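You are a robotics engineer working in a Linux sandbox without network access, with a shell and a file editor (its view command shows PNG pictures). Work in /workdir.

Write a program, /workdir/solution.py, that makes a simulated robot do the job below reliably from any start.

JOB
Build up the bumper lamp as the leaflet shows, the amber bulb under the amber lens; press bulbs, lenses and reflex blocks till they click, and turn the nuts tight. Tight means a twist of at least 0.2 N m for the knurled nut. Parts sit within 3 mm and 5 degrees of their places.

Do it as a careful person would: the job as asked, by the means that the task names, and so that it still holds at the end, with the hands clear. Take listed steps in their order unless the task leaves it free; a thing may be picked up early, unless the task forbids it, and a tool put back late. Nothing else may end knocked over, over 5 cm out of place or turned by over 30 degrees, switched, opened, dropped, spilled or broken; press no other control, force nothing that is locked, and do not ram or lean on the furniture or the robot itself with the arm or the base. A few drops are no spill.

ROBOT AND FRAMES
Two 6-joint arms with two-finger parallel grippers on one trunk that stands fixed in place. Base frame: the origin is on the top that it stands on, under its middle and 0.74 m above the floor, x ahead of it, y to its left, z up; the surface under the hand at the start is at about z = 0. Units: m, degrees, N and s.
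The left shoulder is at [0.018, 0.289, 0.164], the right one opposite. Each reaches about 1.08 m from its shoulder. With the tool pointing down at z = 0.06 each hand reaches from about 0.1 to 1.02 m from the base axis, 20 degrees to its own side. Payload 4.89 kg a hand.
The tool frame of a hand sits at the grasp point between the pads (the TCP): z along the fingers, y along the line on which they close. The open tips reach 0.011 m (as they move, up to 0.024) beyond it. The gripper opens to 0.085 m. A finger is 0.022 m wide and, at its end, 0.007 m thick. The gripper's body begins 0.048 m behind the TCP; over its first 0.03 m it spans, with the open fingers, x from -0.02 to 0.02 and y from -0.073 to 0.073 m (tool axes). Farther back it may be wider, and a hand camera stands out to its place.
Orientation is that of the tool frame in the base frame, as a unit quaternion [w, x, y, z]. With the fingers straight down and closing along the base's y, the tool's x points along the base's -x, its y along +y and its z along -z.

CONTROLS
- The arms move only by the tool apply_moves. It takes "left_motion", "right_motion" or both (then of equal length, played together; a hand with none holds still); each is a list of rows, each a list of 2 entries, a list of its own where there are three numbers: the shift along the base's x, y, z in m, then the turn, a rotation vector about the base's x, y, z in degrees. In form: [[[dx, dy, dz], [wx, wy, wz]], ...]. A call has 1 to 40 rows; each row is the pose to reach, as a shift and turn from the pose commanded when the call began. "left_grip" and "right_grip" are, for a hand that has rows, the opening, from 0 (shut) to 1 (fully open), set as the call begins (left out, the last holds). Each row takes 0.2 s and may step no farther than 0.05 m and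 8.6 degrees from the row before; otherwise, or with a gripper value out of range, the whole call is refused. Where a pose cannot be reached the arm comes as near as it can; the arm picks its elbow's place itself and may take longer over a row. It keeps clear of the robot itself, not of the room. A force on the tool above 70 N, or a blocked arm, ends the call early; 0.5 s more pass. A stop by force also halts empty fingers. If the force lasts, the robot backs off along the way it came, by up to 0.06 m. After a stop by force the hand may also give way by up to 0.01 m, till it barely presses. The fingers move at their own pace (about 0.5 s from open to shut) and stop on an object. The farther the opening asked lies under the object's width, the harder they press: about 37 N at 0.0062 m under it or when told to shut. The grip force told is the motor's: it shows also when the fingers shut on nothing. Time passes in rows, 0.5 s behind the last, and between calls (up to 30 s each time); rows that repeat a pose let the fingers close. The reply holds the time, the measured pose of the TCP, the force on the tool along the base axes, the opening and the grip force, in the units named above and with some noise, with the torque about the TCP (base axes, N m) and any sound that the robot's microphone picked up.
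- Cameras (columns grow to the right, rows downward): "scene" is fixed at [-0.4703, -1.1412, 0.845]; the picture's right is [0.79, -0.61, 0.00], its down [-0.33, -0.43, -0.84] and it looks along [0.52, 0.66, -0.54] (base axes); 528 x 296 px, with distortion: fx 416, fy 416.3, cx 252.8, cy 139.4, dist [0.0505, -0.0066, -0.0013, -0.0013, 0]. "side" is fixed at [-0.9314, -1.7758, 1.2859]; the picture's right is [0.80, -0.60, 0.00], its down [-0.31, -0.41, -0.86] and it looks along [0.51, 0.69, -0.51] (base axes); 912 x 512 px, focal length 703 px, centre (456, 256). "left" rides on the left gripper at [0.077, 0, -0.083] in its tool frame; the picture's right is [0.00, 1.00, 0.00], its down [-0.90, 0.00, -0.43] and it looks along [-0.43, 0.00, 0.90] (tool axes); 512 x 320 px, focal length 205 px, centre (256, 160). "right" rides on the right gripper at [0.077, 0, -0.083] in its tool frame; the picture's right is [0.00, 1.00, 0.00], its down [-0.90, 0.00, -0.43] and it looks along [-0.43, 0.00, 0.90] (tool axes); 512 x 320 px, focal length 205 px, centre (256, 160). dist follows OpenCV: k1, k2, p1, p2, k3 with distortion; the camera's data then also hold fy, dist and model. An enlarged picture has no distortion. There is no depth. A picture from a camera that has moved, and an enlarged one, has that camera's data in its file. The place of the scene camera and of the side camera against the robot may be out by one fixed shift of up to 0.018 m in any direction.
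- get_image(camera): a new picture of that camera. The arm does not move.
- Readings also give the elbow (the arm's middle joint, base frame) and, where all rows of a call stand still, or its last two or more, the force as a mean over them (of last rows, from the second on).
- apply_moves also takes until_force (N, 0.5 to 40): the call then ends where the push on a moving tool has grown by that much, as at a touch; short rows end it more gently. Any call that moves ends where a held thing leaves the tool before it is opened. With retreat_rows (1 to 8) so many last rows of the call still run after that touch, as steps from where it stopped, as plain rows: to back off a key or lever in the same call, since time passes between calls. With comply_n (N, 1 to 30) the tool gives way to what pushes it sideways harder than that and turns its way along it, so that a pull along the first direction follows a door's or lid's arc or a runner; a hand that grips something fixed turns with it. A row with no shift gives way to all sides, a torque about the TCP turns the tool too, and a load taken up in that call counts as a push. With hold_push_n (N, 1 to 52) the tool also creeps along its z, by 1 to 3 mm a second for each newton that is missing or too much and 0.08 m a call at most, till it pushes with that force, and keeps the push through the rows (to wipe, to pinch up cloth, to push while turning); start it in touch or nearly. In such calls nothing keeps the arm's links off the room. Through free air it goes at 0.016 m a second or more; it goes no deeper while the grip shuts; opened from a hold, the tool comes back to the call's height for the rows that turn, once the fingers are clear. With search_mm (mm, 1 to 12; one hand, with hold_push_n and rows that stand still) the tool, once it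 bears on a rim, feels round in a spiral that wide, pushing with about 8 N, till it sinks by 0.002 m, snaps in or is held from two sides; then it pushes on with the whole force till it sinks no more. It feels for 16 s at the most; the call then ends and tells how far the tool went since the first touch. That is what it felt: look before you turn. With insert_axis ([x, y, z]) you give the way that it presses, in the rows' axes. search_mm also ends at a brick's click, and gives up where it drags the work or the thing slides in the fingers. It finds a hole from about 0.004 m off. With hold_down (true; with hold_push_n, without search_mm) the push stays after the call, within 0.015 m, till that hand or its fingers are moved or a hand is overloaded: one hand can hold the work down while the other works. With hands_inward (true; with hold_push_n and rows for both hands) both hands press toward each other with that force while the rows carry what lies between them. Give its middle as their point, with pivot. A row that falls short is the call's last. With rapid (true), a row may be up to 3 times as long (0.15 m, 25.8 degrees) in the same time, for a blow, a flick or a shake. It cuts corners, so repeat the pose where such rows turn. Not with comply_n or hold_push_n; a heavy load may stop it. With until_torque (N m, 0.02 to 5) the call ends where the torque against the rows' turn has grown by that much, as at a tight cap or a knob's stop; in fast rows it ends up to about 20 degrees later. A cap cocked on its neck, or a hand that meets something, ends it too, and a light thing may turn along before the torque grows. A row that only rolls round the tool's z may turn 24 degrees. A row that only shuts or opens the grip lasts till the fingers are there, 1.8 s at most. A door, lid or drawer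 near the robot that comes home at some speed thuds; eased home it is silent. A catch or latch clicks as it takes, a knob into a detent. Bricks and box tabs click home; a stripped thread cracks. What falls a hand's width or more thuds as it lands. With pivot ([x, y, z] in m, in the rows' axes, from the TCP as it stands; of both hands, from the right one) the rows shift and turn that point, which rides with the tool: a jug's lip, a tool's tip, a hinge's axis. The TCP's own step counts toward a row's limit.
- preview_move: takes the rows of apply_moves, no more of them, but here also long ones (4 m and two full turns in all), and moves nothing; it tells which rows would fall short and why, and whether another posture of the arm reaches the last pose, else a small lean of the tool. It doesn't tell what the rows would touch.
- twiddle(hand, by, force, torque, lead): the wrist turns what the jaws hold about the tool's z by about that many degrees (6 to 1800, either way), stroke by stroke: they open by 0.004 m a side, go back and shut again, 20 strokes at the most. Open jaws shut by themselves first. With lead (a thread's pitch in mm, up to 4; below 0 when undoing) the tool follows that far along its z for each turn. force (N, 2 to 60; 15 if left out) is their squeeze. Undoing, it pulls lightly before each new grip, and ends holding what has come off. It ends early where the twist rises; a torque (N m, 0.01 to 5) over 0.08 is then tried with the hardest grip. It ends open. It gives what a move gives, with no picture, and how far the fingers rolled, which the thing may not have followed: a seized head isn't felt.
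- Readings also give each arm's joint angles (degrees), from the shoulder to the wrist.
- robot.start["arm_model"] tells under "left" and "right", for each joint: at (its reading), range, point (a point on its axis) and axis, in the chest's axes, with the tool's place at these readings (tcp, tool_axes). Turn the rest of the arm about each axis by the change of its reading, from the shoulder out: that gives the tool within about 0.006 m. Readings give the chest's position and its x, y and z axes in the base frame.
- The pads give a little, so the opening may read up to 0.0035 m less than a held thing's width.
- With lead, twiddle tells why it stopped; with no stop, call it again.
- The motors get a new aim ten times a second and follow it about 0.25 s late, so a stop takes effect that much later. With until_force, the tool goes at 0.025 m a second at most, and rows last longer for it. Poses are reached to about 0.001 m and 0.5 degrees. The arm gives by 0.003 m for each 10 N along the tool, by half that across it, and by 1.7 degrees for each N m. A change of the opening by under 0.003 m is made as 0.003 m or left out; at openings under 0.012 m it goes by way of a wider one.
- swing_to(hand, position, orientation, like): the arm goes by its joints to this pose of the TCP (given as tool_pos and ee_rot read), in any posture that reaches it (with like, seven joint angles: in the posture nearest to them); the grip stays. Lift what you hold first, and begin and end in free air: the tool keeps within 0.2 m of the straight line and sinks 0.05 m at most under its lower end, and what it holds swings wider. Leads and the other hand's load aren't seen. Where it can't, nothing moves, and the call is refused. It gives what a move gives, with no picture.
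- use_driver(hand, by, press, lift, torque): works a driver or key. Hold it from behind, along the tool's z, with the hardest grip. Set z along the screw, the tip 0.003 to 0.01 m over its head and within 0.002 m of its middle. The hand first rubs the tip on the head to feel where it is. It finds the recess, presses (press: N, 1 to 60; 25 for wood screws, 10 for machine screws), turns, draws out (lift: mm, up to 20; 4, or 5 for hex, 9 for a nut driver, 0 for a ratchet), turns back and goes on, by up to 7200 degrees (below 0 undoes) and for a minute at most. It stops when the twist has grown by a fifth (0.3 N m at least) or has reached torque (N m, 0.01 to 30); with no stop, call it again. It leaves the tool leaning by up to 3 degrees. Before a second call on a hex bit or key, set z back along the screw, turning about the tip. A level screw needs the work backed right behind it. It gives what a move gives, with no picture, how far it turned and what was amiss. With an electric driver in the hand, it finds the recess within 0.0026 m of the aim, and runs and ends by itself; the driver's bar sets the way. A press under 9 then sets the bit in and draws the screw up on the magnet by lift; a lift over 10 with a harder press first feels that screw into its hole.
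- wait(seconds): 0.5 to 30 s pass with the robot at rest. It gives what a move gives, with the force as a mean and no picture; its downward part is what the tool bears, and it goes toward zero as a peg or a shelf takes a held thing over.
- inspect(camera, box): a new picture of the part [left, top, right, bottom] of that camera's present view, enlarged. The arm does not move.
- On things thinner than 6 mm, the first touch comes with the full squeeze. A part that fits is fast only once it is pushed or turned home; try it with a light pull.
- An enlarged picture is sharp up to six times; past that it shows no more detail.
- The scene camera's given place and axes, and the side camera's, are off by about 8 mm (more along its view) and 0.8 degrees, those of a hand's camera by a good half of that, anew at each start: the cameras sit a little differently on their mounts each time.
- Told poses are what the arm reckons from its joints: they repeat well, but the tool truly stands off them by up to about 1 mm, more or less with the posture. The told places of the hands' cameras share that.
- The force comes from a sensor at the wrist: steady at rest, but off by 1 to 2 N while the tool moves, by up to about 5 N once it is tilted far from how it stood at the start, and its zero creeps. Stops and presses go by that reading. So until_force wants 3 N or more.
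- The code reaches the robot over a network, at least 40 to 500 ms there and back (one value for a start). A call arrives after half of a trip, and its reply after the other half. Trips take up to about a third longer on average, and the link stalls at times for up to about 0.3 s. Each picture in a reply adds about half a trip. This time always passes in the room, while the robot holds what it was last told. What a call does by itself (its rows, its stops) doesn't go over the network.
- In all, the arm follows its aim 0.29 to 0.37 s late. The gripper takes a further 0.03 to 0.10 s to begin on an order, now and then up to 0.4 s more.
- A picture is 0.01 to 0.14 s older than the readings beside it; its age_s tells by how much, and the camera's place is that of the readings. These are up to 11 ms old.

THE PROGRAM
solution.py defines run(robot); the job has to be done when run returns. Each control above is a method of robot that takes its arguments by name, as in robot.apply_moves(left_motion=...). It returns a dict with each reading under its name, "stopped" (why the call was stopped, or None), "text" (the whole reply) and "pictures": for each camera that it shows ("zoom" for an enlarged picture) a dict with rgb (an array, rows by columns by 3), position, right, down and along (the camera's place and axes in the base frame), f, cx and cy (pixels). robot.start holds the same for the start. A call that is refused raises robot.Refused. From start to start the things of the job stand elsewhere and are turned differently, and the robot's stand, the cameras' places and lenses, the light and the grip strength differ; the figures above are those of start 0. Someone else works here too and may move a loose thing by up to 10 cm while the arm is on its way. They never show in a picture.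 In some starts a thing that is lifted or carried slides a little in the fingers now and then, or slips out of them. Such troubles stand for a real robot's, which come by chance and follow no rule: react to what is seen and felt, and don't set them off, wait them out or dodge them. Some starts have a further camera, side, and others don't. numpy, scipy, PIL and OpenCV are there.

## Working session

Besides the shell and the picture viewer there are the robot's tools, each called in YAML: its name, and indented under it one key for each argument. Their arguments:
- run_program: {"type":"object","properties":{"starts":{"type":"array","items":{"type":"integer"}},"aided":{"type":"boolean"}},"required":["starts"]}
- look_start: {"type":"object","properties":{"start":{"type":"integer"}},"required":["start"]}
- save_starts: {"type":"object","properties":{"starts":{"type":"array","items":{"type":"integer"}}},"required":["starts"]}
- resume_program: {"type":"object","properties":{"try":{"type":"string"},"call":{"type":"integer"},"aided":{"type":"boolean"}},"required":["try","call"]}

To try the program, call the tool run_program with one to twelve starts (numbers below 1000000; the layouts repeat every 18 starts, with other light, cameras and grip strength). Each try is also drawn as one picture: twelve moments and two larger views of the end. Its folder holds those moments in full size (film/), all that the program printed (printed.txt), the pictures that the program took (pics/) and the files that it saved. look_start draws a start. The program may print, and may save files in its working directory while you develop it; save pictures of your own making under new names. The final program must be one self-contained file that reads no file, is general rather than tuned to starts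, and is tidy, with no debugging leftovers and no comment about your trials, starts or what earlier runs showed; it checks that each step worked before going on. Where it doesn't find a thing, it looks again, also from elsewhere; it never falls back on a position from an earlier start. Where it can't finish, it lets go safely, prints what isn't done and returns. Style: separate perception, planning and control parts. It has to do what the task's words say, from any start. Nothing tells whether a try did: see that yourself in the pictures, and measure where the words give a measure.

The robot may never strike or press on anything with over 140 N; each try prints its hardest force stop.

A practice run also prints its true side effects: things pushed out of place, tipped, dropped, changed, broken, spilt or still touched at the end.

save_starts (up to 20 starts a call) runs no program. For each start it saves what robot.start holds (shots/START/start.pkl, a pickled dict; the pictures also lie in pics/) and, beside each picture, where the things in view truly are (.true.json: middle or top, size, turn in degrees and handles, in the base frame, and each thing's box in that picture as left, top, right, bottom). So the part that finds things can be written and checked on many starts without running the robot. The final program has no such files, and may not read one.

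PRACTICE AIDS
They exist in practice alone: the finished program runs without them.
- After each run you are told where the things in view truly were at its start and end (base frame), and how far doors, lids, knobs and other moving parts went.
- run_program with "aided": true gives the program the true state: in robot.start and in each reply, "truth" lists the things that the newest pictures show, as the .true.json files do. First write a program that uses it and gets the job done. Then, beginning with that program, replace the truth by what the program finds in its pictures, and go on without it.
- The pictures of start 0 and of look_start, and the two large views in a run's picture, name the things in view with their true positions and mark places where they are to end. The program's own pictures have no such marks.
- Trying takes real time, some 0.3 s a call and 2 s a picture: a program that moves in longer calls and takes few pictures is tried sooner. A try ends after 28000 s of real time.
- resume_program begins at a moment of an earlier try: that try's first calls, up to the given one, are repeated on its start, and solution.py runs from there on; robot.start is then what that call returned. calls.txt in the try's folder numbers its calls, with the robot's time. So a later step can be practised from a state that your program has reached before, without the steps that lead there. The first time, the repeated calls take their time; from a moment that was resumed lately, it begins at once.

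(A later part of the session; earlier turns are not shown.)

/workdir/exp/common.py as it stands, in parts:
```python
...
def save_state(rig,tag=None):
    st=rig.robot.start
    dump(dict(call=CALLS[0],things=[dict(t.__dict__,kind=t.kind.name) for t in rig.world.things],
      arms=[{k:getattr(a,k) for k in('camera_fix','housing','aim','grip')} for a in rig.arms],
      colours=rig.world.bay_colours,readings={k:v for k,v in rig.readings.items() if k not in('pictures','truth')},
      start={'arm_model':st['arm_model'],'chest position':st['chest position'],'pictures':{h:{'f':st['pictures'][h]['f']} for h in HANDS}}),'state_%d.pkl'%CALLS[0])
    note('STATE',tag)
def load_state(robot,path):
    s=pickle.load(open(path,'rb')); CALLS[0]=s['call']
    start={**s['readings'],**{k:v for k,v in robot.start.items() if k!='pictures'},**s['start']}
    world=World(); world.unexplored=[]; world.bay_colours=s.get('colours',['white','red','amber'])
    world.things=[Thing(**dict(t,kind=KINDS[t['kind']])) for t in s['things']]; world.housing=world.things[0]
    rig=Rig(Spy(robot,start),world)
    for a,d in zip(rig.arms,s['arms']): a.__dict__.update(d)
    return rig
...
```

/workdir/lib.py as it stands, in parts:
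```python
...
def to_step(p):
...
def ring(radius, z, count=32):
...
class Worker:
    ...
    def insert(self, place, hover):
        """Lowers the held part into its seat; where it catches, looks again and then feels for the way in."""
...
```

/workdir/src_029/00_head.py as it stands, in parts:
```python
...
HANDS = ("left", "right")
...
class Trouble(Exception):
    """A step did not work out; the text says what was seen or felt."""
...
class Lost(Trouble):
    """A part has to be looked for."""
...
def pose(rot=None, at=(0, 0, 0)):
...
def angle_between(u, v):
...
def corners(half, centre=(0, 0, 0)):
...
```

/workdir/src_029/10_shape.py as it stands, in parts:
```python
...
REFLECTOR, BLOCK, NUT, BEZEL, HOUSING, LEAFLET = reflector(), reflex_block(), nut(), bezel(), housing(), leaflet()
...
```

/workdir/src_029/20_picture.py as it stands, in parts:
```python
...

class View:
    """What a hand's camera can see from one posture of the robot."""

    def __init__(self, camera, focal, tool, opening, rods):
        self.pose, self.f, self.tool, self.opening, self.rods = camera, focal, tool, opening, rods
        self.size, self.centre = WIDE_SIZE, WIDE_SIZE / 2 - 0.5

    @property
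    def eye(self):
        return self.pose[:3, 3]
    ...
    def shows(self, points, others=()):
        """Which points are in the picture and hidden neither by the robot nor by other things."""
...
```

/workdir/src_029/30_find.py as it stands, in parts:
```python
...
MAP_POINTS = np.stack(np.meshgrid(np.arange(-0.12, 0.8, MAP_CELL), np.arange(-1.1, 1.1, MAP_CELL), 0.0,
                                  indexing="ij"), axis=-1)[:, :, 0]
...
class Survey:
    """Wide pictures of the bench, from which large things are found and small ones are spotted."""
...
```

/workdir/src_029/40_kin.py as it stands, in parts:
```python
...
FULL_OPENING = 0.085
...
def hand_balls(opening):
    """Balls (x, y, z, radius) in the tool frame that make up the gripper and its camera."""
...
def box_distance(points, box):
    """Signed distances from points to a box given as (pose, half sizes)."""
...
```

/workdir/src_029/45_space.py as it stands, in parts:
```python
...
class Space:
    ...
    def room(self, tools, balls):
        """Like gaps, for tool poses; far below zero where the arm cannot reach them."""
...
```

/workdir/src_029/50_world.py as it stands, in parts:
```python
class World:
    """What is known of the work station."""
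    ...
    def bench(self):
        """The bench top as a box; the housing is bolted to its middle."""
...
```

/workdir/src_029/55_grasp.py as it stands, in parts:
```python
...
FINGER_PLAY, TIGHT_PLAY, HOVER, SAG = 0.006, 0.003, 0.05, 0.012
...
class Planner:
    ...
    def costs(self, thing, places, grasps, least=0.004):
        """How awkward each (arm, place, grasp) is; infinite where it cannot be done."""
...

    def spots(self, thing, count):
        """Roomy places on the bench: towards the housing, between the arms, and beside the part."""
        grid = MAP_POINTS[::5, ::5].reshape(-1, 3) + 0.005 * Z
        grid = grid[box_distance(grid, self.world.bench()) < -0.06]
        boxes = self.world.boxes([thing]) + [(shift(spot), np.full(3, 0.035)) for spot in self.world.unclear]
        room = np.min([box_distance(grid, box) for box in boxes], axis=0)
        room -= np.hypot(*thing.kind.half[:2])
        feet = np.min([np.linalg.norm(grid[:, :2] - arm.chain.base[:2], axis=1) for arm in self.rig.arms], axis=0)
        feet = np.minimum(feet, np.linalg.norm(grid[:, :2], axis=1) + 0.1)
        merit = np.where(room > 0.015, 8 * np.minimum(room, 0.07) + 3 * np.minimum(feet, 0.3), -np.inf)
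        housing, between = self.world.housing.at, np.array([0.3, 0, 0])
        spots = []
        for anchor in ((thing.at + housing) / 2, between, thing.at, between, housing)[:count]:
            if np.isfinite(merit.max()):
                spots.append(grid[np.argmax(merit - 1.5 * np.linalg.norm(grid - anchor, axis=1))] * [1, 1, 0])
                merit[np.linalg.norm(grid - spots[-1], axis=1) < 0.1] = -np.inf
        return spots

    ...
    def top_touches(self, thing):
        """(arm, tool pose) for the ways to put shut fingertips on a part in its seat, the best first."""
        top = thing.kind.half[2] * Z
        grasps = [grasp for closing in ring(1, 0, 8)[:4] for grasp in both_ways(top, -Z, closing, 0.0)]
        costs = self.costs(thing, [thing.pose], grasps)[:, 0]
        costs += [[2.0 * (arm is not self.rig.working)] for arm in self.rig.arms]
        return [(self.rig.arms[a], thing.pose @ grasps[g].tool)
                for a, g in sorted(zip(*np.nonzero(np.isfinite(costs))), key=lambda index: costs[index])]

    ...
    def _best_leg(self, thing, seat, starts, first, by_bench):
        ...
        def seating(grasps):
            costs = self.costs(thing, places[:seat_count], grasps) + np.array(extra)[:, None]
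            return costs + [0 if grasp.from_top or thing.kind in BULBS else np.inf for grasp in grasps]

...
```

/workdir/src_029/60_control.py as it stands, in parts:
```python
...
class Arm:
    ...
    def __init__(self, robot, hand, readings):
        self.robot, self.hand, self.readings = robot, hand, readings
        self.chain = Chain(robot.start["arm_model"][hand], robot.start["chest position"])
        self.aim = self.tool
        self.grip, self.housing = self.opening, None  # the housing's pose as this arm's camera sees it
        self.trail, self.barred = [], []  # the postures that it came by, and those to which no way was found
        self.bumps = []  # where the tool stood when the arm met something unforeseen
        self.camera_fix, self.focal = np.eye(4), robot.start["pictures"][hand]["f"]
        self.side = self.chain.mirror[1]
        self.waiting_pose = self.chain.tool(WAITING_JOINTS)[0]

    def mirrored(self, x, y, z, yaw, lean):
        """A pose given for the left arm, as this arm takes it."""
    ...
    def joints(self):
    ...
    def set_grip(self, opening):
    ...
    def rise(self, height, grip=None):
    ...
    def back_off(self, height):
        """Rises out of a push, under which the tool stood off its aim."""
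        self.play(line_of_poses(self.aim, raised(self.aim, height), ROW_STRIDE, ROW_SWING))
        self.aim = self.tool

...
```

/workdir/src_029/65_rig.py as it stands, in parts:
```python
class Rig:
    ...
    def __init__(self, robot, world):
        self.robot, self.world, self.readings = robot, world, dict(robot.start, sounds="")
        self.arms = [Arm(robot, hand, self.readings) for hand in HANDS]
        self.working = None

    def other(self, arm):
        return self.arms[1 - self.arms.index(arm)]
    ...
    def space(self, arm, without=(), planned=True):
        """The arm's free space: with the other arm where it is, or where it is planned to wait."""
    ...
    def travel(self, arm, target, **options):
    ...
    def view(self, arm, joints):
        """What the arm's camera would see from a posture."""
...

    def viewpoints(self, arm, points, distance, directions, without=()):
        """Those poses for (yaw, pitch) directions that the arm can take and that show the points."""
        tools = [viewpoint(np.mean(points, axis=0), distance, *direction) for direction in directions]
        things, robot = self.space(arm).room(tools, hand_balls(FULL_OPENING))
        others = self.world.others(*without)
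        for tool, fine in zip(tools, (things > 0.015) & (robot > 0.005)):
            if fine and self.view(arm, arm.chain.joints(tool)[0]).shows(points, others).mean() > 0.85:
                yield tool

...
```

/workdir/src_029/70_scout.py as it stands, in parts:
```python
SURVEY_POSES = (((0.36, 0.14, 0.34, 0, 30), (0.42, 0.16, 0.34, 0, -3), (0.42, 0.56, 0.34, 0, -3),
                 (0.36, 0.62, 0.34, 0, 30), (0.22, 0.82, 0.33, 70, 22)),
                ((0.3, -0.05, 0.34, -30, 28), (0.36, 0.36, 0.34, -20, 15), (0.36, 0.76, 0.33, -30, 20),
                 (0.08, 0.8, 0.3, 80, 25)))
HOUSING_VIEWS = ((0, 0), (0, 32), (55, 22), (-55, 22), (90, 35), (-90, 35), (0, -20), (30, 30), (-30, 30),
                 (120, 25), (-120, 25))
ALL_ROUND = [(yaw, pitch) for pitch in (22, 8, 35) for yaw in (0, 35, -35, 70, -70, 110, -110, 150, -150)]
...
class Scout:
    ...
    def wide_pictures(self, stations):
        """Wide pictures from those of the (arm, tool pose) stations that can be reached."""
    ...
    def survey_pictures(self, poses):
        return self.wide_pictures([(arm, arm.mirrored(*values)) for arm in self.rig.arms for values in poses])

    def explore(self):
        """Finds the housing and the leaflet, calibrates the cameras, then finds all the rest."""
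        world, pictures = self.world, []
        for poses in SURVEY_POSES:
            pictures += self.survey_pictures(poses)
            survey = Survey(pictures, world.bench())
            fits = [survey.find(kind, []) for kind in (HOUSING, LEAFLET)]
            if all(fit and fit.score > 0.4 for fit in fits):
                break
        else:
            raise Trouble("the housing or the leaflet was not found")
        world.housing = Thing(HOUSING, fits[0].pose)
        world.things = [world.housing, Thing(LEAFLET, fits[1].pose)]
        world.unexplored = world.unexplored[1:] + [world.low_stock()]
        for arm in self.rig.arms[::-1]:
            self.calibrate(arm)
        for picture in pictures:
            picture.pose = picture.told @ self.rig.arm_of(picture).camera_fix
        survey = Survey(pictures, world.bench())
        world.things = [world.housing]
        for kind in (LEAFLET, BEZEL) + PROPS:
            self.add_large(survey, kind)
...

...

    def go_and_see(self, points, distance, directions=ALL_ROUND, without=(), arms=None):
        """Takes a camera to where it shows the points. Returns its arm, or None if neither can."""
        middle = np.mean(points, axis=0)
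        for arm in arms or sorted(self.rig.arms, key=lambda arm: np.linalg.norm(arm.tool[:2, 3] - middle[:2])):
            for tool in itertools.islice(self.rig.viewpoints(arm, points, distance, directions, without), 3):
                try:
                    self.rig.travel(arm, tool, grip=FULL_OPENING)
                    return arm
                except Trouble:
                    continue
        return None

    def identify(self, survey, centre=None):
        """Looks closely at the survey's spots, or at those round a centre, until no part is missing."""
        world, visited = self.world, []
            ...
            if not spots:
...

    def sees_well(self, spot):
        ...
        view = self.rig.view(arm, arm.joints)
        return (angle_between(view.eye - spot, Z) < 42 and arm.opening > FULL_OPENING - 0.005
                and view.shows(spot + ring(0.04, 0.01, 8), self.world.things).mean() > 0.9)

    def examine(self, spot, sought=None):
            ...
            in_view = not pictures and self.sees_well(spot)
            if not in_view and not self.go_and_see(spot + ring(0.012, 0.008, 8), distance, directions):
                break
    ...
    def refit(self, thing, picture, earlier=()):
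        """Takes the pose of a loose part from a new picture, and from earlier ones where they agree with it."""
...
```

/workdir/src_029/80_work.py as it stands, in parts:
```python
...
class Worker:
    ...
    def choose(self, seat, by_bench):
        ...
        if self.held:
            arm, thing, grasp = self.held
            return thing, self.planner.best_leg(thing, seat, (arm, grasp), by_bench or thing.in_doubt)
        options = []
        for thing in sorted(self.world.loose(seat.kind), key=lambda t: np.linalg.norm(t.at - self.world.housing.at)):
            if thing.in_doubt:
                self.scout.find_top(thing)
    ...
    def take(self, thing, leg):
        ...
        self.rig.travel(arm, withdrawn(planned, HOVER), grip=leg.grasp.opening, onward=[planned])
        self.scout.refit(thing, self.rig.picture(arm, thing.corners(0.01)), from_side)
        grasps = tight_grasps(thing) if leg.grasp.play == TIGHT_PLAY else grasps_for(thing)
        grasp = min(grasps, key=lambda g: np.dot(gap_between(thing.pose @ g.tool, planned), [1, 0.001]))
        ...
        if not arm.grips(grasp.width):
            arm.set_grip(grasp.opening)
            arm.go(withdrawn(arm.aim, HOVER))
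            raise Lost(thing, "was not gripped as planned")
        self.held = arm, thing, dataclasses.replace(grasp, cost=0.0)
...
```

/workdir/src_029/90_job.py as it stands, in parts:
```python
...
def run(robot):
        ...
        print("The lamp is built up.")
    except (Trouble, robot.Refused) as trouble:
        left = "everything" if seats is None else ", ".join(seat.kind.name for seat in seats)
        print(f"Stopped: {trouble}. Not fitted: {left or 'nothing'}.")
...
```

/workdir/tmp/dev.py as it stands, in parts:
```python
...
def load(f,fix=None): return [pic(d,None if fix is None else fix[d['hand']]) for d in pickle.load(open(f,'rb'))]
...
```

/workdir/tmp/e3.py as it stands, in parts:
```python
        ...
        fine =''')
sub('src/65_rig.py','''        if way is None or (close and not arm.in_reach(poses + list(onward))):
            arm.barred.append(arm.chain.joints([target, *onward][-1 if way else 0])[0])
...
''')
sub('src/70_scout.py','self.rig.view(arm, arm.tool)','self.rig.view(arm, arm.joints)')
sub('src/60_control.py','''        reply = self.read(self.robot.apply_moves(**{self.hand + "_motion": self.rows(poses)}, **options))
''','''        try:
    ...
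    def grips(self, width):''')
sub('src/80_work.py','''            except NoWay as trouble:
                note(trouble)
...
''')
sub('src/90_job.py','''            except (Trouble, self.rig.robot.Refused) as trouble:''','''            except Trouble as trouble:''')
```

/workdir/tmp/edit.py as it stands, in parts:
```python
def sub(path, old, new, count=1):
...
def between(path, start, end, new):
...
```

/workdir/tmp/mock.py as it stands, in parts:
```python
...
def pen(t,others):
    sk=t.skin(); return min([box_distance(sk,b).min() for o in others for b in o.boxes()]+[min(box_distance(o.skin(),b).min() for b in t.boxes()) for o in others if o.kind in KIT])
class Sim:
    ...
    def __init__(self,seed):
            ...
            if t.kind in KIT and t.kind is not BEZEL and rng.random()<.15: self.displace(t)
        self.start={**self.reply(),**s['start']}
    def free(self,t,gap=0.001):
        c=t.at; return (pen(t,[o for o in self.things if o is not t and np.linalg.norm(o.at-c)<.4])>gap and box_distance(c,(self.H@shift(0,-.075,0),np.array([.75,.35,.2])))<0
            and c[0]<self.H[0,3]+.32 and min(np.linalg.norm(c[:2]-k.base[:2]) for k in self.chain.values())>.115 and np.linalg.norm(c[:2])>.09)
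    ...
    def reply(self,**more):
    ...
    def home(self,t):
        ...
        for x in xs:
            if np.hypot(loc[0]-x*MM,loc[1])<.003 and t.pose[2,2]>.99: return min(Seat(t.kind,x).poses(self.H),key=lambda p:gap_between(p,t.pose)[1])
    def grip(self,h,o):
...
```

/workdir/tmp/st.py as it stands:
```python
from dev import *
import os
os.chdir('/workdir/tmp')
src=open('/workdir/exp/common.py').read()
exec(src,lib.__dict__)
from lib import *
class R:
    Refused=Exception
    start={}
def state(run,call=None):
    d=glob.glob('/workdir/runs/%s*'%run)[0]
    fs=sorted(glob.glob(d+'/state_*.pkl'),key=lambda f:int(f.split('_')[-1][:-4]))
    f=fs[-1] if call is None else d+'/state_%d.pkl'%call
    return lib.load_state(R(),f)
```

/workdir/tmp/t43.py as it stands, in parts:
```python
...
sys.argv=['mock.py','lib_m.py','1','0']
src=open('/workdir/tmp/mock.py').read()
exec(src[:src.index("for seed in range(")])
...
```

```bash
cd /workdir && cat > tmp/e1.py <<'E'
from edit import *
sub('src/20_picture.py','''class View:
''','''def is_blank(rgb):
    """Whether most of a picture is washed out or black."""
    return np.mean((rgb.min(axis=2) > 245) | (rgb.max(axis=2) < 8)) > 0.5


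class View:
''')
sub('src/60_control.py','''        self.side = self.chain.mirror[1]
''','''        self.sees = not is_blank(robot.start["pictures"][hand]["rgb"])  # a blind arm only fetches for the other
        self.side = self.chain.mirror[1]
''')
sub('src/65_rig.py','''        self.working = None

''','''        self.seeing_arms = [arm for arm in self.arms if arm.sees]
        self.working = None

''')
sub('src/65_rig.py','''    def viewpoints(self, arm, points, distance, directions, without=()):
        """Those poses for (yaw, pitch) directions that the arm can take and that show the points."""''','''    def viewpoints(self, arm, points, distance, directions, without=(), share=0.85):
        """Those poses for (yaw, pitch) directions that the arm can take and that show that share of the points."""''')
sub('src/65_rig.py','shows(points, others).mean() > 0.85:','shows(points, others).mean() > share:')
between('src/70_scout.py','    def go_and_see(','    def identify(','''    def go_and_see(self, points, distance, directions=ALL_ROUND, without=(), arms=None):
        """Takes a camera to where it shows the points, or else many of them. Tells whether it got there."""
        middle = np.mean(points, axis=0)
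        arms = arms or sorted(self.rig.seeing_arms, key=lambda arm: np.linalg.norm(arm.tool[:2, 3] - middle[:2]))
        for share, arm in itertools.product((0.85, 0.45), arms):
            for tool in itertools.islice(self.rig.viewpoints(arm, points, distance, directions, without, share), 3):
                try:
                    self.rig.travel(arm, tool, grip=FULL_OPENING)
                    return True
                except Trouble:
                    continue
        return False

''')
sub('src/70_scout.py','''        return self.wide_pictures([(arm, arm.mirrored(*values)) for arm in self.rig.arms for values in poses])
''','''        arms = self.rig.seeing_arms
        poses += ACROSS_POSES * (len(arms) == 1)
        return self.wide_pictures([(arm, arm.mirrored(*values)) for arm in arms for values in poses])
''')
sub('src/70_scout.py','''HOUSING_VIEWS =''','''ACROSS_POSES = ((0.38, -0.16, 0.34, -30, 12), (0.38, -0.34, 0.33, -70, 5), (0.28, -0.4, 0.3, -105, 5))
HOUSING_VIEWS =''')
sub('src/70_scout.py','for arm in self.rig.arms[::-1]:','for arm in self.rig.seeing_arms[::-1]:')
sub('src/70_scout.py','''        world, pictures = self.world, []
        for poses in SURVEY_POSES:
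            pictures += self.survey_pictures(poses)
            survey = Survey(pictures, world.bench())
''','''        world, pictures = self.world, []
        if not self.rig.seeing_arms:
            raise Trouble("neither hand's camera shows anything")
        for poses in SURVEY_POSES:
            pictures += self.survey_pictures(poses)
            survey = Survey(pictures, world.bench())
''')
sub('src/70_scout.py','''        return (angle_between(view.eye - spot, Z) < 42 and arm.opening''','''        return (arm.sees and angle_between(view.eye - spot, Z) < 42 and arm.opening''')
sub('src/80_work.py','''        self.scout.refit(thing, self.rig.picture(arm, thing.corners(0.01)), from_side)
''','''        if arm.sees:
            self.scout.refit(thing, self.rig.picture(arm, thing.corners(0.01)), from_side)
''')
sub('src/80_work.py','''        arm, thing, grasp = self.held
        picture = self.rig.picture(arm, thing.corners(0.01))
''','''        arm, thing, grasp = self.held
        if not arm.sees:
            return False
        picture = self.rig.picture(arm, thing.corners(0.01))
''')
sub('src/80_work.py','''            arm.set_grip(grasp.opening)
            arm.rise(HOVER)
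            raise Lost(thing, "slipped''','''            arm.set_grip(grasp.opening)
            arm.back_off(HOVER)
            raise Lost(thing, "slipped''')
sub('src/60_control.py','''"""Rises out of a push, under which the tool stood off its aim."""''','''"""Rises as well as it can, such as out of a push, under which the tool stood off its aim."""''')
sub('src/55_grasp.py','''        costs += [[2.0 * (arm is not self.rig.working)] for arm in self.rig.arms]
''','''        costs += self.blindness() + [[2.0 * (arm is not self.rig.working)] for arm in self.rig.arms]
''')
sub('src/55_grasp.py','''            costs = self.costs(thing, places[:seat_count], grasps) + np.array(extra)[:, None]
''','''            costs = self.costs(thing, places[:seat_count], grasps) + (self.blindness() + extra)[..., None]
''')
sub('src/55_grasp.py','''    def spots(self, thing, count):''','''    def blindness(self):
        """For each arm, the cost of working at the housing, which cannot be done without a camera."""
        return np.array([[0.0 if arm.sees else np.inf] for arm in self.rig.arms])

    def spots(self, thing, count):''')
sub('src/90_job.py','''    except (Trouble, robot.Refused) as trouble:
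''','''    except Exception as trouble:  # whatever it is, the hands are still to be emptied and cleared
''')
sub('exp/common.py',"""'pictures':{h:{'f':st['pictures'][h]['f']} for h in HANDS}""","""'pictures':{h:{'f':st['pictures'][h]['f'],'rgb':st['pictures'][h]['rgb'][::16,::16]} for h in HANDS}""")
sub('exp/common.py',"""    world=World(); world.unexplored=[]""","""    for h in HANDS: start['pictures'][h].setdefault('rgb',np.full((4,4,3),100))
    world=World(); world.unexplored=[]""")
sub('tmp/mock.py',"""        self.start={**self.reply(),**s['start']}
""","""        self.start={**self.reply(),**s['start']}
        for h in HANDS: self.start['pictures'][h]['rgb']=np.full((4,4,3),255 if os.environ.get('BLIND')==h else 100)
""")
sub('tmp/mock.py',"""t.pose[2,2]>.99: return min(Seat""","""(abs(t.pose[2,2]) if t.kind is NUT else t.pose[2,2])>.99: return min(Seat""")
sub('tmp/mock.py',"""return min([box_distance(sk,b).min() for o in others""","""return min([1]+[box_distance(sk,b).min() for o in others""")
E
cd tmp && python3 e1.py && cd .. && python3 build.py exp/common.py && cat > tmp/t44.py <<'E'
from st import *
rig=state('029_start222')
w=rig.world
for stage in (0,1):
    if stage==0: w2=World()
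    else: w2=w
    rig.world=w2
    for arm in rig.arms:
        for v in ACROSS_POSES:
            t=arm.mirrored(*v); print(stage,arm.hand,v,rig.space(arm).room([t],hand_balls(.085)),arm.chain.joints(t).round())
arm=rig.arms[0]
im=np.zeros(MAP_POINTS.shape[:2]+(3,),np.uint8)
for k,v in enumerate(ACROSS_POSES):
    q=arm.chain.joints(arm.mirrored(*v))[0]
    if np.isnan(q[0]): continue
    vw=rig.view(arm,q); P=MAP_POINTS.reshape(-1,3); s=vw.shows(P)*np.clip((vw.eye[2]/np.linalg.norm(P-vw.eye,axis=1))**2,0,1)
    im[...,k]=(s.reshape(im.shape[:2])*255)
for y in np.arange(-1,1.01,.2): im[:,int((y+1.1)/.004)]=128
for x in np.arange(0,.8,.2): im[int((x+.12)/.004)]=128
cv2.imwrite('a.png',cv2.resize(im,None,fx=2,fy=2))
E
cd tmp; python3 t44.py
```

```text
0 left (0.38, -0.16, 0.34, -30, 12) (array([0.03]), array([0.08])) [[48. 29. 52. 70. 86. 18.]]
0 left (0.38, -0.34, 0.33, -70, 5) (array([-1.]), array([-1.])) [[nan nan nan nan nan nan]]
0 left (0.28, -0.4, 0.3, -105, 5) (array([-1.]), array([-1.])) [[nan nan nan nan nan nan]]
0 right (0.38, -0.16, 0.34, -30, 12) (array([0.03]), array([0.08])) [[48. 29. 52. 69. 86. 18.]]
0 right (0.38, -0.34, 0.33, -70, 5) (array([-1.]), array([-1.])) [[nan nan nan nan nan nan]]
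0 right (0.28, -0.4, 0.3, -105, 5) (array([-1.]), array([-1.])) [[nan nan nan nan nan nan]]
1 left (0.38, -0.16, 0.34, -30, 12) (array([0.09]), array([0.08])) [[48. 29. 52. 70. 86. 18.]]
1 left (0.38, -0.34, 0.33, -70, 5) (array([-1.]), array([-1.])) [[nan nan nan nan nan nan]]
1 left (0.28, -0.4, 0.3, -105, 5) (array([-1.]), array([-1.])) [[nan nan nan nan nan nan]]
1 right (0.38, -0.16, 0.34, -30, 12) (array([0.09]), array([0.08])) [[48. 29. 52. 69. 86. 18.]]
1 right (0.38, -0.34, 0.33, -70, 5) (array([-1.]), array([-1.])) [[nan nan nan nan nan nan]]
1 right (0.28, -0.4, 0.3, -105, 5) (array([-1.]), array([-1.])) [[nan nan nan nan nan nan]]
```

View /workdir/tmp/a.png

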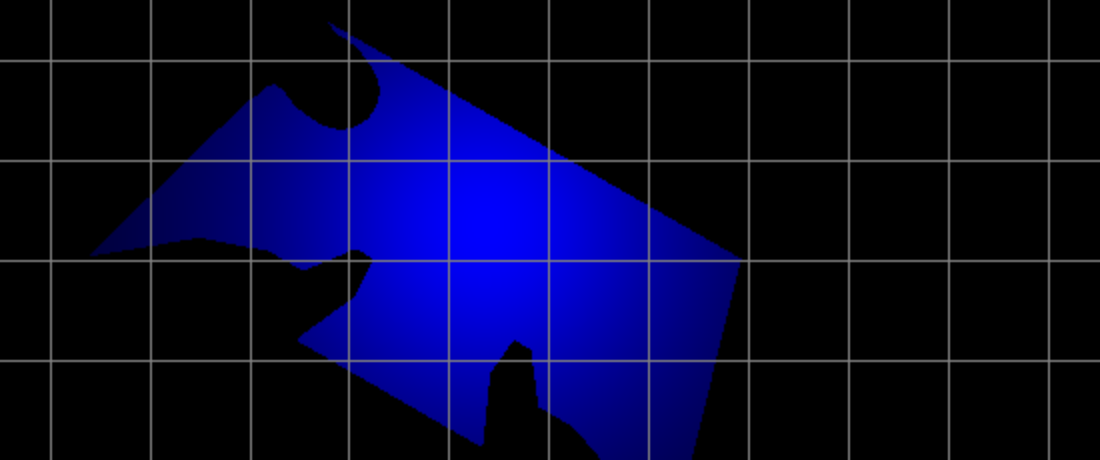

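```bash
cd /workdir/tmp && cat > t45.py <<'E'
from st import *
rig=state('029_start222'); rig.world=World(); arm=rig.arms[0]
P=np.array([[x,y,0] for x in np.arange(-.02,.56,.03) for y in np.arange(-.85,-.15,.03)])
C=[(x,y,z,yaw,lean) for x in(.2,.28,.36,.44) for y in(-.2,-.28,-.36,-.44,-.5) for z in(.26,.3,.34) for yaw in(-120,-90,-60,-30,0,30) for lean in(-30,-20,-10,0,10,20)]
T=[arm.mirrored(*c) for c in C]; a,b=rig.space(arm).room(T,hand_balls(.085)); W=[];CC=[]
for c,t,u,v in zip(C,T,a,b):
    if u>.02 and v>.03:
        q=arm.chain.joints(t)[0]
        if q[2]<28: continue
        vw=rig.view(arm,q); W.append(vw.shows(P)*(vw.eye[2]/np.linalg.norm(P-vw.eye,axis=1))**2*(vw.eye[2]/.42)**0); CC.append((c,q.round()))
W=np.array(W); best=np.zeros(len(P))
for k in range(3):
    i=np.argmax(np.sqrt(np.maximum(best,W)).sum(1)); best=np.maximum(best,W[i]); print(CC[i],best.mean(),(best>.25).mean())
E
python3 t45.py
```

```text
((0.36, -0.28, 0.34, 30, 20), array([50., 38., 42., 76., 70., 80.])) 0.5307256180138956 0.7020833333333333
((0.44, -0.36, 0.34, -120, -30), array([ 47.,  47.,  31.,  88.,  61., -70.])) 0.5897028959868983 0.8625
((0.2, -0.28, 0.34, 0, 10), array([65., 32., 49., 77., 81., 64.])) 0.6243569270374701 0.8770833333333333
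```

```bash
cd /workdir && python3 - <<'E'
import sys; sys.path.insert(0,'tmp')
from edit import *
sub('src/70_scout.py','ACROSS_POSES = ((0.38, -0.16, 0.34, -30, 12), (0.38, -0.34, 0.33, -70, 5), (0.28, -0.4, 0.3, -105, 5))','ACROSS_POSES = ((0.2, -0.28, 0.34, 0, 10), (0.36, -0.28, 0.34, 30, 20), (0.44, -0.36, 0.34, -120, -30))')
E
python3 build.py exp/common.py && cp lib.py tmp/lib_m.py && cd tmp && (timeout 280 python3 mock.py lib_m.py 43 43 & timeout 280 python3 mock.py lib_m.py 56 56; wait) | cut -c1-300; (BLIND=left timeout 280 python3 mock.py lib_m.py 6 7 & BLIND=right timeout 280 python3 mock.py lib_m.py 0 1; wait) | cut -c1-300
```

```text
43 layout 9 FAIL 4 calls 211 cpu 13 slips 2 noway 0 ['#209 PRINT Stopped: the clear bulb could not be fitted. Not fitted: clear bulb, amber bulb, white lens, red lens, amber lens, reflex block, reflex block, bezel, nut, nut.']
56 layout 5 OK calls 550 cpu 69 slips 3 noway 1 [] (out of reach right [242.2 299.8 127.5 72.65 -128.7 22.94])
6 layout 6 FAIL 0 calls 102 cpu 5 slips 0 noway 0 ['#101 PRINT Stopped: the reflector could not be found. Not fitted: reflector, reflector, reflector, clear bulb, clear bulb, amber bulb, white lens, red lens, amber lens, reflex block, reflex block, bezel, nut, nut.']
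0 layout 0 FAIL 8 calls 336 cpu 31 slips 0 noway 0 ['#335 PRINT Stopped: the amber lens could not be found. Not fitted: amber lens, reflex block, reflex block, bezel, nut, nut.']
7 layout 7 OK calls 417 cpu 56 slips 0 noway 0 []
1 layout 1 OK calls 429 cpu 51 slips 0 noway 0 []
```

```bash
cd /workdir && cat > tmp/e2.py <<'E'
from edit import *
between('src/70_scout.py','    def go_and_see(','    def identify(','''    def go_and_see(self, points, distance, directions=ALL_ROUND, without=(), arms=None, share=0.85):
        """Takes a camera to where it shows that share of the points. Tells whether it got there."""
        middle = np.mean(points, axis=0)
        for arm in arms or sorted(self.rig.seeing_arms, key=lambda arm: np.linalg.norm(arm.tool[:2, 3] - middle[:2])):
            for tool in itertools.islice(self.rig.viewpoints(arm, points, distance, directions, without, share), 3):
                try:
                    self.rig.travel(arm, tool, grip=FULL_OPENING)
                    return True
                except Trouble:
                    continue
        return False

    def get_in_sight(self, spot, distance, directions):
        """Takes a camera to where it shows a spot: well if it can, else in part, else from afar."""
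        points, flatter = spot + ring(0.012, 0.008, 8), [(yaw, pitch + 15) for yaw, pitch in directions]
        return (self.go_and_see(points, distance, directions)
                or self.go_and_see(points, distance, directions, share=0.45)
                or self.go_and_see(points, 1.4 * distance, flatter, share=0.45))

''')
sub('src/70_scout.py','not self.go_and_see(spot + ring(0.012, 0.008, 8), distance, directions):','not self.get_in_sight(spot, distance, directions):')
E
cd tmp && python3 e2.py && cd .. && python3 build.py exp/common.py && cp lib.py tmp/lib_m.py && cd tmp && tail -32 mock/43.txt | head -14 | cut -c1-200;  (BLIND=left timeout 280 python3 mock.py lib_m.py 6 6 & BLIND=right timeout 280 python3 mock.py lib_m.py 0 0; wait) | cut -c1-300; python3 - <<'E'
import pickle,numpy as np,sys
sys.path.insert(0,'/workdir')
from lib import *
L=pickle.load(open('/workdir/tmp/layouts.pkl','rb'))
for t in L[9]['things'][:6]: print(t['kind'],to_step(t['pose']).round(3))
E
```

```text
#181 leg clear bulb None
#181 PRINT While fitting the clear bulb: the clear bulb lies where no grasp was found for it.
#181 TROUBLE the clear bulb lies where no grasp was found for it
#185 spot [0.3137 -0.2182 0.012] (clear bulb 0.8482 0.9958 [314.1 -217.9 8.858 -92.54 19 50.83])
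#185 leg clear bulb None
#185 PRINT While fitting the clear bulb: the clear bulb lies where no grasp was found for it.
#185 TROUBLE the clear bulb lies where no grasp was found for it
#189 spot [0.3137 -0.2182 0.012] (clear bulb 0.8482 0.9958 [314.1 -218 9.607 -92.16 19.38 51.17])
#189 leg clear bulb None
#189 PRINT While fitting the clear bulb: the clear bulb lies where no grasp was found for it.
#189 TROUBLE the clear bulb lies where no grasp was found for it
#193 spot [0.3137 -0.2182 0.012] (clear bulb 0.8482 0.9958 [313.7 -218.7 9.305 -92.41 20.12 51.26])
#193 leg clear bulb None
#193 PRINT While fitting the clear bulb: the clear bulb lies where no grasp was found for it.
0 layout 0 FAIL 8 calls 425 cpu 82 slips 3 noway 0 ['#424 PRINT Stopped: the amber lens could not be found. Not fitted: amber lens, reflex block, reflex block, bezel, nut, nut.']
6 layout 6 OK calls 550 cpu 85 slips 4 noway 1 []
housing [ 0.248 -0.249 -0.     0.315  0.142 90.029]
leaflet [ 5.9400e-01 -2.4500e-01  0.0000e+00  1.0000e-01 -8.6000e-02 -9.2521e+01]
bezel [ 3.5400e-01 -2.4600e-01  1.7000e-02 -4.2300e-01 -2.9500e-01  9.1164e+01]
parts box [ 6.4700e-01 -7.7100e-01 -1.0000e-03  1.7200e-01 -7.9000e-02  9.3813e+01]
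bulb stand [ 3.1300e-01  7.1000e-02  0.0000e+00  6.0000e-02 -4.7000e-02  8.9864e+01]
bezel rest [ 3.5500e-01 -2.4500e-01 -0.0000e+00 -7.3000e-02  1.0000e-01  9.1117e+01]
```

run_program:
  starts: [222,400,401,402,403,404,405,406]
  aided: true

```text
start 222: the program ran to its end; ended at 616 s after 223 calls; force stops 0; side effects: none; picture: runs/033_start222/film.png
truly, at the start (base frame, m): chrome reflector middle [0.154, 0.624, 0.01], turned 19.0 degrees; chrome reflector middle [0.152, 0.524, 0.01], turned 163.0 degrees; chrome reflector middle [0.274, 0.641, 0.01], turned -60.0 degrees; lamp bezel middle [0.373, 0.102, 0.018], turned -80.0 degrees; amber bulb middle [0.209, 0.367, 0.01], turned 80.0 degrees; clear bulb middle [0.37, 0.325, 0.01], turned -134.0 degrees; clear bulb middle [0.435, 0.314, 0.01], turned 127.0 degrees; amber lamp lens middle [0.318, -0.338, 0.022], turned 68.0 degrees; red lamp lens middle [0.051, -0.126, 0.022], turned -114.0 degrees; white lamp lens middle [0.371, -0.124, 0.022], turned 177.0 degrees; red reflex block middle [0.107, 0.011, 0.013], turned 103.0 degrees; red reflex block middle [0.145, -0.135, 0.013], turned 155.0 degrees; knurled nut middle [0.469, -0.226, 0.008], turned 81.0 degrees; knurled nut middle [0.283, -0.217, 0.008], turned 19.0 degrees; leaflet middle [0.591, 0.047, 0.133], turned -91.0 degrees; bulb stand middle [0.315, 0.47, 0.008], turned -90.0 degrees
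truly, at the end (base frame, m): chrome reflector middle [0.154, 0.624, 0.01], turned 19.0 degrees; chrome reflector middle [0.25, 0.15, 0.034], turned 90.0 degrees; chrome reflector middle [0.25, 0.086, 0.034], turned -90.0 degrees; lamp bezel middle [0.373, 0.102, 0.018], turned -80.0 degrees; amber bulb middle [0.209, 0.367, 0.01], turned 80.0 degrees; clear bulb middle [0.37, 0.325, 0.01], turned -134.0 degrees; clear bulb middle [0.435, 0.314, 0.01], turned 127.0 degrees; amber lamp lens middle [0.318, -0.338, 0.022], turned 68.0 degrees; red lamp lens middle [0.051, -0.126, 0.022], turned -114.0 degrees; white lamp lens middle [0.371, -0.124, 0.022], turned 177.0 degrees; red reflex block middle [0.107, 0.011, 0.013], turned 103.0 degrees; red reflex block middle [0.145, -0.135, 0.013], turned 155.0 degrees; knurled nut middle [0.469, -0.226, 0.008], turned 81.0 degrees; knurled nut middle [0.283, -0.217, 0.008], turned 19.0 degrees
Stopped: the reflector could not be found. Not fitted: reflector, clear bulb, clear bulb, amber bulb, white lens, red lens, amber lens, reflex block, reflex block, bezel, nut, nut.

start 400: the program ran to its end; ended at 1695 s after 500 calls; force stops 0; side effects: none; picture: runs/033_start400/film.png
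truly, at the start (base frame, m): chrome reflector middle [0.335, 0.662, 0.01], turned -67.0 degrees; chrome reflector middle [0.237, 0.58, 0.01], turned -91.0 degrees; chrome reflector middle [0.19, 0.468, 0.01], turned -87.0 degrees; lamp bezel middle [0.362, 0.199, 0.017], turned 100.0 degrees; amber bulb middle [0.384, 0.525, 0.01], turned -68.0 degrees; clear bulb middle [0.103, 0.534, 0.01], turned -162.0 degrees; clear bulb middle [0.431, 0.427, 0.01], turned 50.0 degrees; amber lamp lens middle [0.296, -0.316, 0.022], turned 129.0 degrees; red lamp lens middle [0.297, -0.204, 0.022], turned 121.0 degrees; white lamp lens middle [0.056, -0.161, 0.022], turned 115.0 degrees; red reflex block middle [0.395, -0.334, 0.013], turned 75.0 degrees; red reflex block middle [0.117, -0.064, 0.013], turned 175.0 degrees; knurled nut middle [0.261, -0.081, 0.008], turned 61.0 degrees; knurled nut middle [0.556, -0.093, 0.008], turned -79.0 degrees; leaflet middle [0.592, 0.225, 0.133], turned -89.0 degrees; bezel rest middle [0.379, 0.166, 0.006], turned -95.0 degrees
truly, at the end (base frame, m): chrome reflector middle [0.25, 0.086, 0.034], turned 90.0 degrees; chrome reflector middle [0.25, 0.15, 0.034], turned -90.0 degrees; chrome reflector middle [0.25, 0.214, 0.034], turned -90.0 degrees; lamp bezel middle [0.251, 0.15, 0.036], turned -90.0 degrees; amber bulb middle [0.25, 0.214, 0.049], turned -90.0 degrees; clear bulb middle [0.25, 0.086, 0.049], turned -91.0 degrees; clear bulb middle [0.25, 0.15, 0.049], turned -90.0 degrees; amber lamp lens middle [0.25, 0.214, 0.051], turned -90.0 degrees; red lamp lens middle [0.25, 0.15, 0.051], turned -90.0 degrees; white lamp lens middle [0.25, 0.086, 0.051], turned 90.0 degrees; red reflex block middle [0.25, 0.259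, 0.037], turned -90.0 degrees; red reflex block middle [0.25, 0.041, 0.037], turned 90.0 degrees; knurled nut middle [0.25, 0.0, 0.049], turned -167.0 degrees; knurled nut middle [0.25, 0.3, 0.049], turned 6.0 degrees
While fitting the reflector: the reflector was not gripped as planned.
The lamp is built up.

start 401: the program ran to its end; ended at 1358 s after 451 calls; force stops 0; side effects: none; picture: runs/033_start401/film.png
truly, at the start (base frame, m): chrome reflector middle [0.099, -0.044, 0.01], turned -68.0 degrees; chrome reflector middle [0.435, 0.284, 0.01], turned 27.0 degrees; chrome reflector middle [0.387, 0.148, 0.01], turned -85.0 degrees; lamp bezel middle [0.384, -0.127, 0.017], turned 103.0 degrees; amber bulb middle [0.408, 0.357, 0.01], turned -99.0 degrees; clear bulb middle [0.125, 0.222, 0.01], turned 129.0 degrees; clear bulb middle [0.231, 0.283, 0.01], turned 150.0 degrees; amber lamp lens middle [0.227, -0.411, 0.022], turned 38.0 degrees; red lamp lens middle [0.39, -0.458, 0.022], turned -174.0 degrees; white lamp lens middle [0.292, -0.599, 0.022], turned 81.0 degrees; red reflex block middle [0.2, -0.561, 0.013], turned -38.0 degrees; red reflex block middle [0.345, -0.332, 0.013], turned 98.0 degrees; knurled nut middle [0.127, -0.154, 0.008], turned 175.0 degrees; knurled nut middle [0.261, -0.516, 0.008], turned -171.0 degrees; bezel rest middle [0.364, -0.1, 0.006], turned -90.0 degrees; leaflet middle [0.614, -0.022, 0.133], turned -89.0 degrees
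truly, at the end (base frame, m): chrome reflector middle [0.25, -0.035, 0.034], turned -90.0 degrees; chrome reflector middle [0.25, -0.1, 0.034], turned -90.0 degrees; chrome reflector middle [0.251, -0.165, 0.034], turned 90.0 degrees; lamp bezel middle [0.25, -0.1, 0.036], turned -90.0 degrees; amber bulb middle [0.25, -0.036, 0.049], turned 90.0 degrees; clear bulb middle [0.25, -0.164, 0.049], turned 90.0 degrees; clear bulb middle [0.25, -0.1, 0.049], turned 89.0 degrees; amber lamp lens middle [0.25, -0.036, 0.051], turned 90.0 degrees; red lamp lens middle [0.25, -0.1, 0.051], turned 90.0 degrees; white lamp lens middle [0.25, -0.164, 0.051], turned 90.0 degrees; red reflex block middle [0.25, 0.009, 0.037], turned 91.0 degrees; red reflex block middle [0.25, -0.209, 0.037], turned 90.0 degrees; knurled nut middle [0.25, -0.25, 0.05], turned -95.0 degrees; knurled nut middle [0.25, 0.05, 0.049], turned 118.0 degrees
The lamp is built up.

start 402: the program ran to its end; ended at 1827 s after 549 calls; force stops 0; side effects: none; picture: runs/033_start402/film.png
truly, at the start (base frame, m): chrome reflector middle [0.154, 0.624, 0.01], turned 19.0 degrees; chrome reflector middle [0.152, 0.524, 0.01], turned 163.0 degrees; chrome reflector middle [0.274, 0.641, 0.01], turned -60.0 degrees; lamp bezel middle [0.373, 0.102, 0.018], turned -80.0 degrees; amber bulb middle [0.209, 0.367, 0.01], turned 80.0 degrees; clear bulb middle [0.37, 0.325, 0.01], turned -134.0 degrees; clear bulb middle [0.435, 0.314, 0.01], turned 127.0 degrees; amber lamp lens middle [0.318, -0.338, 0.022], turned 68.0 degrees; red lamp lens middle [0.051, -0.126, 0.022], turned -114.0 degrees; white lamp lens middle [0.371, -0.124, 0.022], turned 177.0 degrees; red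 reflex block middle [0.107, 0.011, 0.013], turned 103.0 degrees; red reflex block middle [0.145, -0.135, 0.013], turned 155.0 degrees; knurled nut middle [0.469, -0.226, 0.008], turned 81.0 degrees; knurled nut middle [0.283, -0.217, 0.008], turned 19.0 degrees; leaflet middle [0.591, 0.047, 0.133], turned -91.0 degrees; bezel rest middle [0.366, 0.146, 0.006], turned -89.0 degrees
truly, at the end (base frame, m): chrome reflector middle [0.25, 0.15, 0.034], turned 90.0 degrees; chrome reflector middle [0.25, 0.214, 0.034], turned 90.0 degrees; chrome reflector middle [0.25, 0.086, 0.034], turned -90.0 degrees; lamp bezel middle [0.25, 0.149, 0.036], turned -90.0 degrees; amber bulb middle [0.25, 0.214, 0.049], turned 88.0 degrees; clear bulb middle [0.25, 0.086, 0.049], turned -90.0 degrees; clear bulb middle [0.25, 0.15, 0.049], turned -90.0 degrees; amber lamp lens middle [0.25, 0.214, 0.051], turned -90.0 degrees; red lamp lens middle [0.25, 0.15, 0.051], turned -89.0 degrees; white lamp lens middle [0.25, 0.086, 0.051], turned 90.0 degrees; red reflex block middle [0.25, 0.259, 0.037], turned -90.0 degrees; red reflex block middle [0.25, 0.041, 0.037], turned 90.0 degrees; knurled nut middle [0.25, 0.3, 0.049], turned 130.0 degrees; knurled nut middle [0.25, 0.0, 0.05], turned 161.0 degrees
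While fitting the white lens: the white lens is not where it was.
The lamp is built up.

start 403: the program ran to its end; ended at 1405 s after 485 calls; force stops 0; side effects: none; picture: runs/033_start403/film.png
truly, at the start (base frame, m): chrome reflector middle [0.32, 0.318, 0.01], turned -122.0 degrees; chrome reflector middle [0.042, 0.234, 0.01], turned -33.0 degrees; chrome reflector middle [0.139, 0.239, 0.01], turned 89.0 degrees; lamp bezel middle [0.417, -0.09, 0.015], turned 92.0 degrees; amber bulb middle [0.328, 0.114, 0.01], turned 34.0 degrees; clear bulb middle [0.242, 0.208, 0.01], turned -111.0 degrees; clear bulb middle [0.383, 0.23, 0.012], turned 139.0 degrees; amber lamp lens middle [0.231, -0.498, 0.022], turned 9.0 degrees; red lamp lens middle [0.372, -0.313, 0.022], turned 97.0 degrees; white lamp lens middle [0.021, -0.267, 0.022], turned 8.0 degrees; red reflex block middle [0.263, -0.317, 0.013], turned -108.0 degrees; red reflex block middle [0.317, -0.585, 0.013], turned -170.0 degrees; knurled nut middle [0.444, -0.491, 0.008], turned -43.0 degrees; knurled nut middle [0.264, -0.39, 0.008], turned -52.0 degrees; leaflet middle [0.575, -0.047, 0.133], turned -93.0 degrees; bulb stand middle [0.418, 0.206, 0.008], turned -95.0 degrees
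truly, at the end (base frame, m): chrome reflector middle [0.25, -0.049, 0.034], turned 90.0 degrees; chrome reflector middle [0.25, -0.114, 0.034], turned -90.0 degrees; chrome reflector middle [0.25, 0.014, 0.034], turned -90.0 degrees; lamp bezel middle [0.25, -0.05, 0.036], turned -90.0 degrees; amber bulb middle [0.25, 0.014, 0.049], turned -90.0 degrees; clear bulb middle [0.25, -0.114, 0.049], turned -91.0 degrees; clear bulb middle [0.25, -0.05, 0.049], turned 89.0 degrees; amber lamp lens middle [0.25, 0.014, 0.051], turned 90.0 degrees; red lamp lens middle [0.25, -0.05, 0.051], turned 90.0 degrees; white lamp lens middle [0.25, -0.114, 0.051], turned -90.0 degrees; red reflex block middle [0.25, -0.159, 0.037], turned 90.0 degrees; red reflex block middle [0.25, 0.059, 0.037], turned 90.0 degrees; knurled nut middle [0.25, 0.1, 0.049], turned 36.0 degrees; knurled nut middle [0.25, -0.2, 0.05], turned 159.0 degrees
While fitting the reflector: the reflector was not gripped as planned.
While fitting the reflector: the reflector was not gripped as planned.
The lamp is built up.

start 404: the program ran to its end; ended at 1570 s after 569 calls; force stops 0; side effects: none; picture: runs/033_start404/film.png
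truly, at the start (base frame, m): chrome reflector middle [0.081, 0.181, 0.01], turned -131.0 degrees; chrome reflector middle [0.436, 0.284, 0.01], turned -176.0 degrees; chrome reflector middle [0.326, 0.155, 0.01], turned 70.0 degrees; lamp bezel middle [0.31, -0.072, 0.018], turned -91.0 degrees; amber bulb middle [0.108, 0.292, 0.01], turned 91.0 degrees; clear bulb middle [0.094, -0.02, 0.01], turned -2.0 degrees; clear bulb middle [0.163, 0.344, 0.01], turned -140.0 degrees; amber lamp lens middle [0.285, -0.406, 0.022], turned -69.0 degrees; red lamp lens middle [0.243, -0.546, 0.022], turned 13.0 degrees; white lamp lens middle [0.323, -0.296, 0.022], turned 167.0 degrees; red reflex block middle [0.154, -0.358, 0.013], turned -89.0 degrees; red reflex block middle [0.186, -0.42, 0.013], turned 114.0 degrees; knurled nut middle [0.021, -0.273, 0.008], turned 71.0 degrees; knurled nut middle [0.11, -0.57, 0.008], turned -156.0 degrees; leaflet middle [0.486, -0.053, 0.133], turned -88.0 degrees; spray can middle [0.615, 0.46, 0.1], turned -96.0 degrees
truly, at the end (base frame, m): chrome reflector middle [0.2, -0.1, 0.034], turned -90.0 degrees; chrome reflector middle [0.201, -0.165, 0.034], turned 90.0 degrees; lamp bezel middle [0.2, -0.099, 0.036], turned -90.0 degrees; amber bulb middle [0.2, -0.036, 0.049], turned 91.0 degrees; clear bulb middle [0.2, -0.1, 0.049], turned -90.0 degrees; clear bulb middle [0.2, -0.164, 0.049], turned 90.0 degrees; amber lamp lens middle [0.2, -0.036, 0.051], turned 90.0 degrees; red lamp lens middle [0.2, -0.1, 0.051], turned 90.0 degrees; white lamp lens middle [0.2, -0.164, 0.051], turned 90.0 degrees; red reflex block middle [0.2, 0.009, 0.037], turned 90.0 degrees; red reflex block middle [0.2, -0.209, 0.037], turned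 90.0 degrees; knurled nut middle [0.2, -0.25, 0.05], turned 98.0 degrees; knurled nut middle [0.2, 0.05, 0.05], turned 138.0 degrees
The lamp is built up.

start 405: the program ran to its end; ended at 1679 s after 541 calls; force stops 0; side effects: none; picture: runs/033_start405/film.png
truly, at the start (base frame, m): chrome reflector middle [0.162, 0.023, 0.01], turned 171.0 degrees; chrome reflector middle [0.074, -0.124, 0.01], turned 104.0 degrees; chrome reflector middle [0.455, 0.182, 0.01], turned 127.0 degrees; lamp bezel middle [0.354, -0.248, 0.018], turned -89.0 degrees; amber bulb middle [0.252, 0.003, 0.01], turned -32.0 degrees; clear bulb middle [0.384, 0.234, 0.01], turned -162.0 degrees; clear bulb middle [0.437, -0.156, 0.01], turned -32.0 degrees; amber lamp lens middle [0.075, -0.629, 0.022], turned 104.0 degrees; red lamp lens middle [0.502, -0.701, 0.022], turned -31.0 degrees; white lamp lens middle [0.277, -0.534, 0.022], turned -30.0 degrees; red reflex block middle [0.159, -0.573, 0.013], turned -81.0 degrees; red reflex block middle [0.474, -0.496, 0.013], turned 172.0 degrees; knurled nut middle [0.486, -0.563, 0.008], turned -132.0 degrees; knurled nut middle [0.284, -0.614, 0.008], turned -168.0 degrees; leaflet middle [0.593, -0.244, 0.133], turned -92.0 degrees; parts box middle [0.645, -0.77, 0.05], turned -86.0 degrees
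truly, at the end (base frame, m): chrome reflector middle [0.25, -0.25, 0.034], turned 90.0 degrees; chrome reflector middle [0.25, -0.314, 0.034], turned -90.0 degrees; chrome reflector middle [0.25, -0.187, 0.034], turned -90.0 degrees; lamp bezel middle [0.251, -0.25, 0.036], turned 90.0 degrees; amber bulb middle [0.25, -0.186, 0.049], turned 90.0 degrees; clear bulb middle [0.25, -0.25, 0.049], turned 90.0 degrees; clear bulb middle [0.25, -0.314, 0.049], turned 91.0 degrees; amber lamp lens middle [0.25, -0.186, 0.051], turned 90.0 degrees; red lamp lens middle [0.25, -0.25, 0.051], turned 90.0 degrees; white lamp lens middle [0.25, -0.314, 0.051], turned 90.0 degrees; red reflex block middle [0.25, -0.141, 0.037], turned -90.0 degrees; red reflex block middle [0.25, -0.359, 0.037], turned 90.0 degrees; knurled nut middle [0.25, -0.4, 0.05], turned -101.0 degrees; knurled nut middle [0.25, -0.1, 0.049], turned 55.0 degrees
While fitting the nut: the right hand lost what it held.
While fitting the nut: the nut slipped out of the fingers.
While fitting the nut: the nut was not gripped as planned.
The lamp is built up.

start 406: the program ran to its end; ended at 1547 s after 494 calls; force stops 0; side effects: none; picture: runs/033_start406/film.png
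truly, at the start (base frame, m): chrome reflector middle [0.173, 0.36, 0.01], turned 83.0 degrees; chrome reflector middle [0.418, 0.077, 0.01], turned -37.0 degrees; chrome reflector middle [0.205, 0.104, 0.01], turned 152.0 degrees; lamp bezel middle [0.428, -0.165, 0.012], turned -94.0 degrees; amber bulb middle [0.061, 0.163, 0.01], turned 178.0 degrees; clear bulb middle [0.142, 0.012, 0.01], turned 48.0 degrees; clear bulb middle [0.398, 0.225, 0.01], turned 142.0 degrees; amber lamp lens middle [0.28, -0.418, 0.022], turned -107.0 degrees; red lamp lens middle [0.104, -0.216, 0.022], turned 110.0 degrees; white lamp lens middle [0.4, -0.528, 0.022], turned 34.0 degrees; red reflex block middle [0.155, -0.534, 0.013], turned -90.0 degrees; red reflex block middle [0.288, -0.545, 0.013], turned 0.0 degrees; knurled nut middle [0.516, -0.469, 0.008], turned 31.0 degrees; knurled nut middle [0.224, -0.602, 0.008], turned -97.0 degrees; leaflet middle [0.604, -0.055, 0.133], turned -91.0 degrees; parts box middle [0.645, -0.67, 0.05], turned -86.0 degrees
truly, at the end (base frame, m): chrome reflector middle [0.25, -0.086, 0.034], turned 90.0 degrees; chrome reflector middle [0.25, -0.15, 0.034], turned 90.0 degrees; chrome reflector middle [0.25, -0.215, 0.034], turned 90.0 degrees; lamp bezel middle [0.249, -0.149, 0.036], turned -90.0 degrees; amber bulb middle [0.25, -0.086, 0.049], turned 90.0 degrees; clear bulb middle [0.25, -0.214, 0.049], turned 89.0 degrees; amber lamp lens middle [0.25, -0.086, 0.051], turned -90.0 degrees; red lamp lens middle [0.25, -0.15, 0.051], turned 90.0 degrees; white lamp lens middle [0.25, -0.214, 0.051], turned 90.0 degrees; red reflex block middle [0.25, -0.041, 0.037], turned 90.0 degrees; red reflex block middle [0.25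, -0.259, 0.037], turned -90.0 degrees; knurled nut middle [0.25, -0.3, 0.05], turned -99.0 degrees; knurled nut middle [0.25, 0.0, 0.049], turned -168.0 degrees
The lamp is built up.
```

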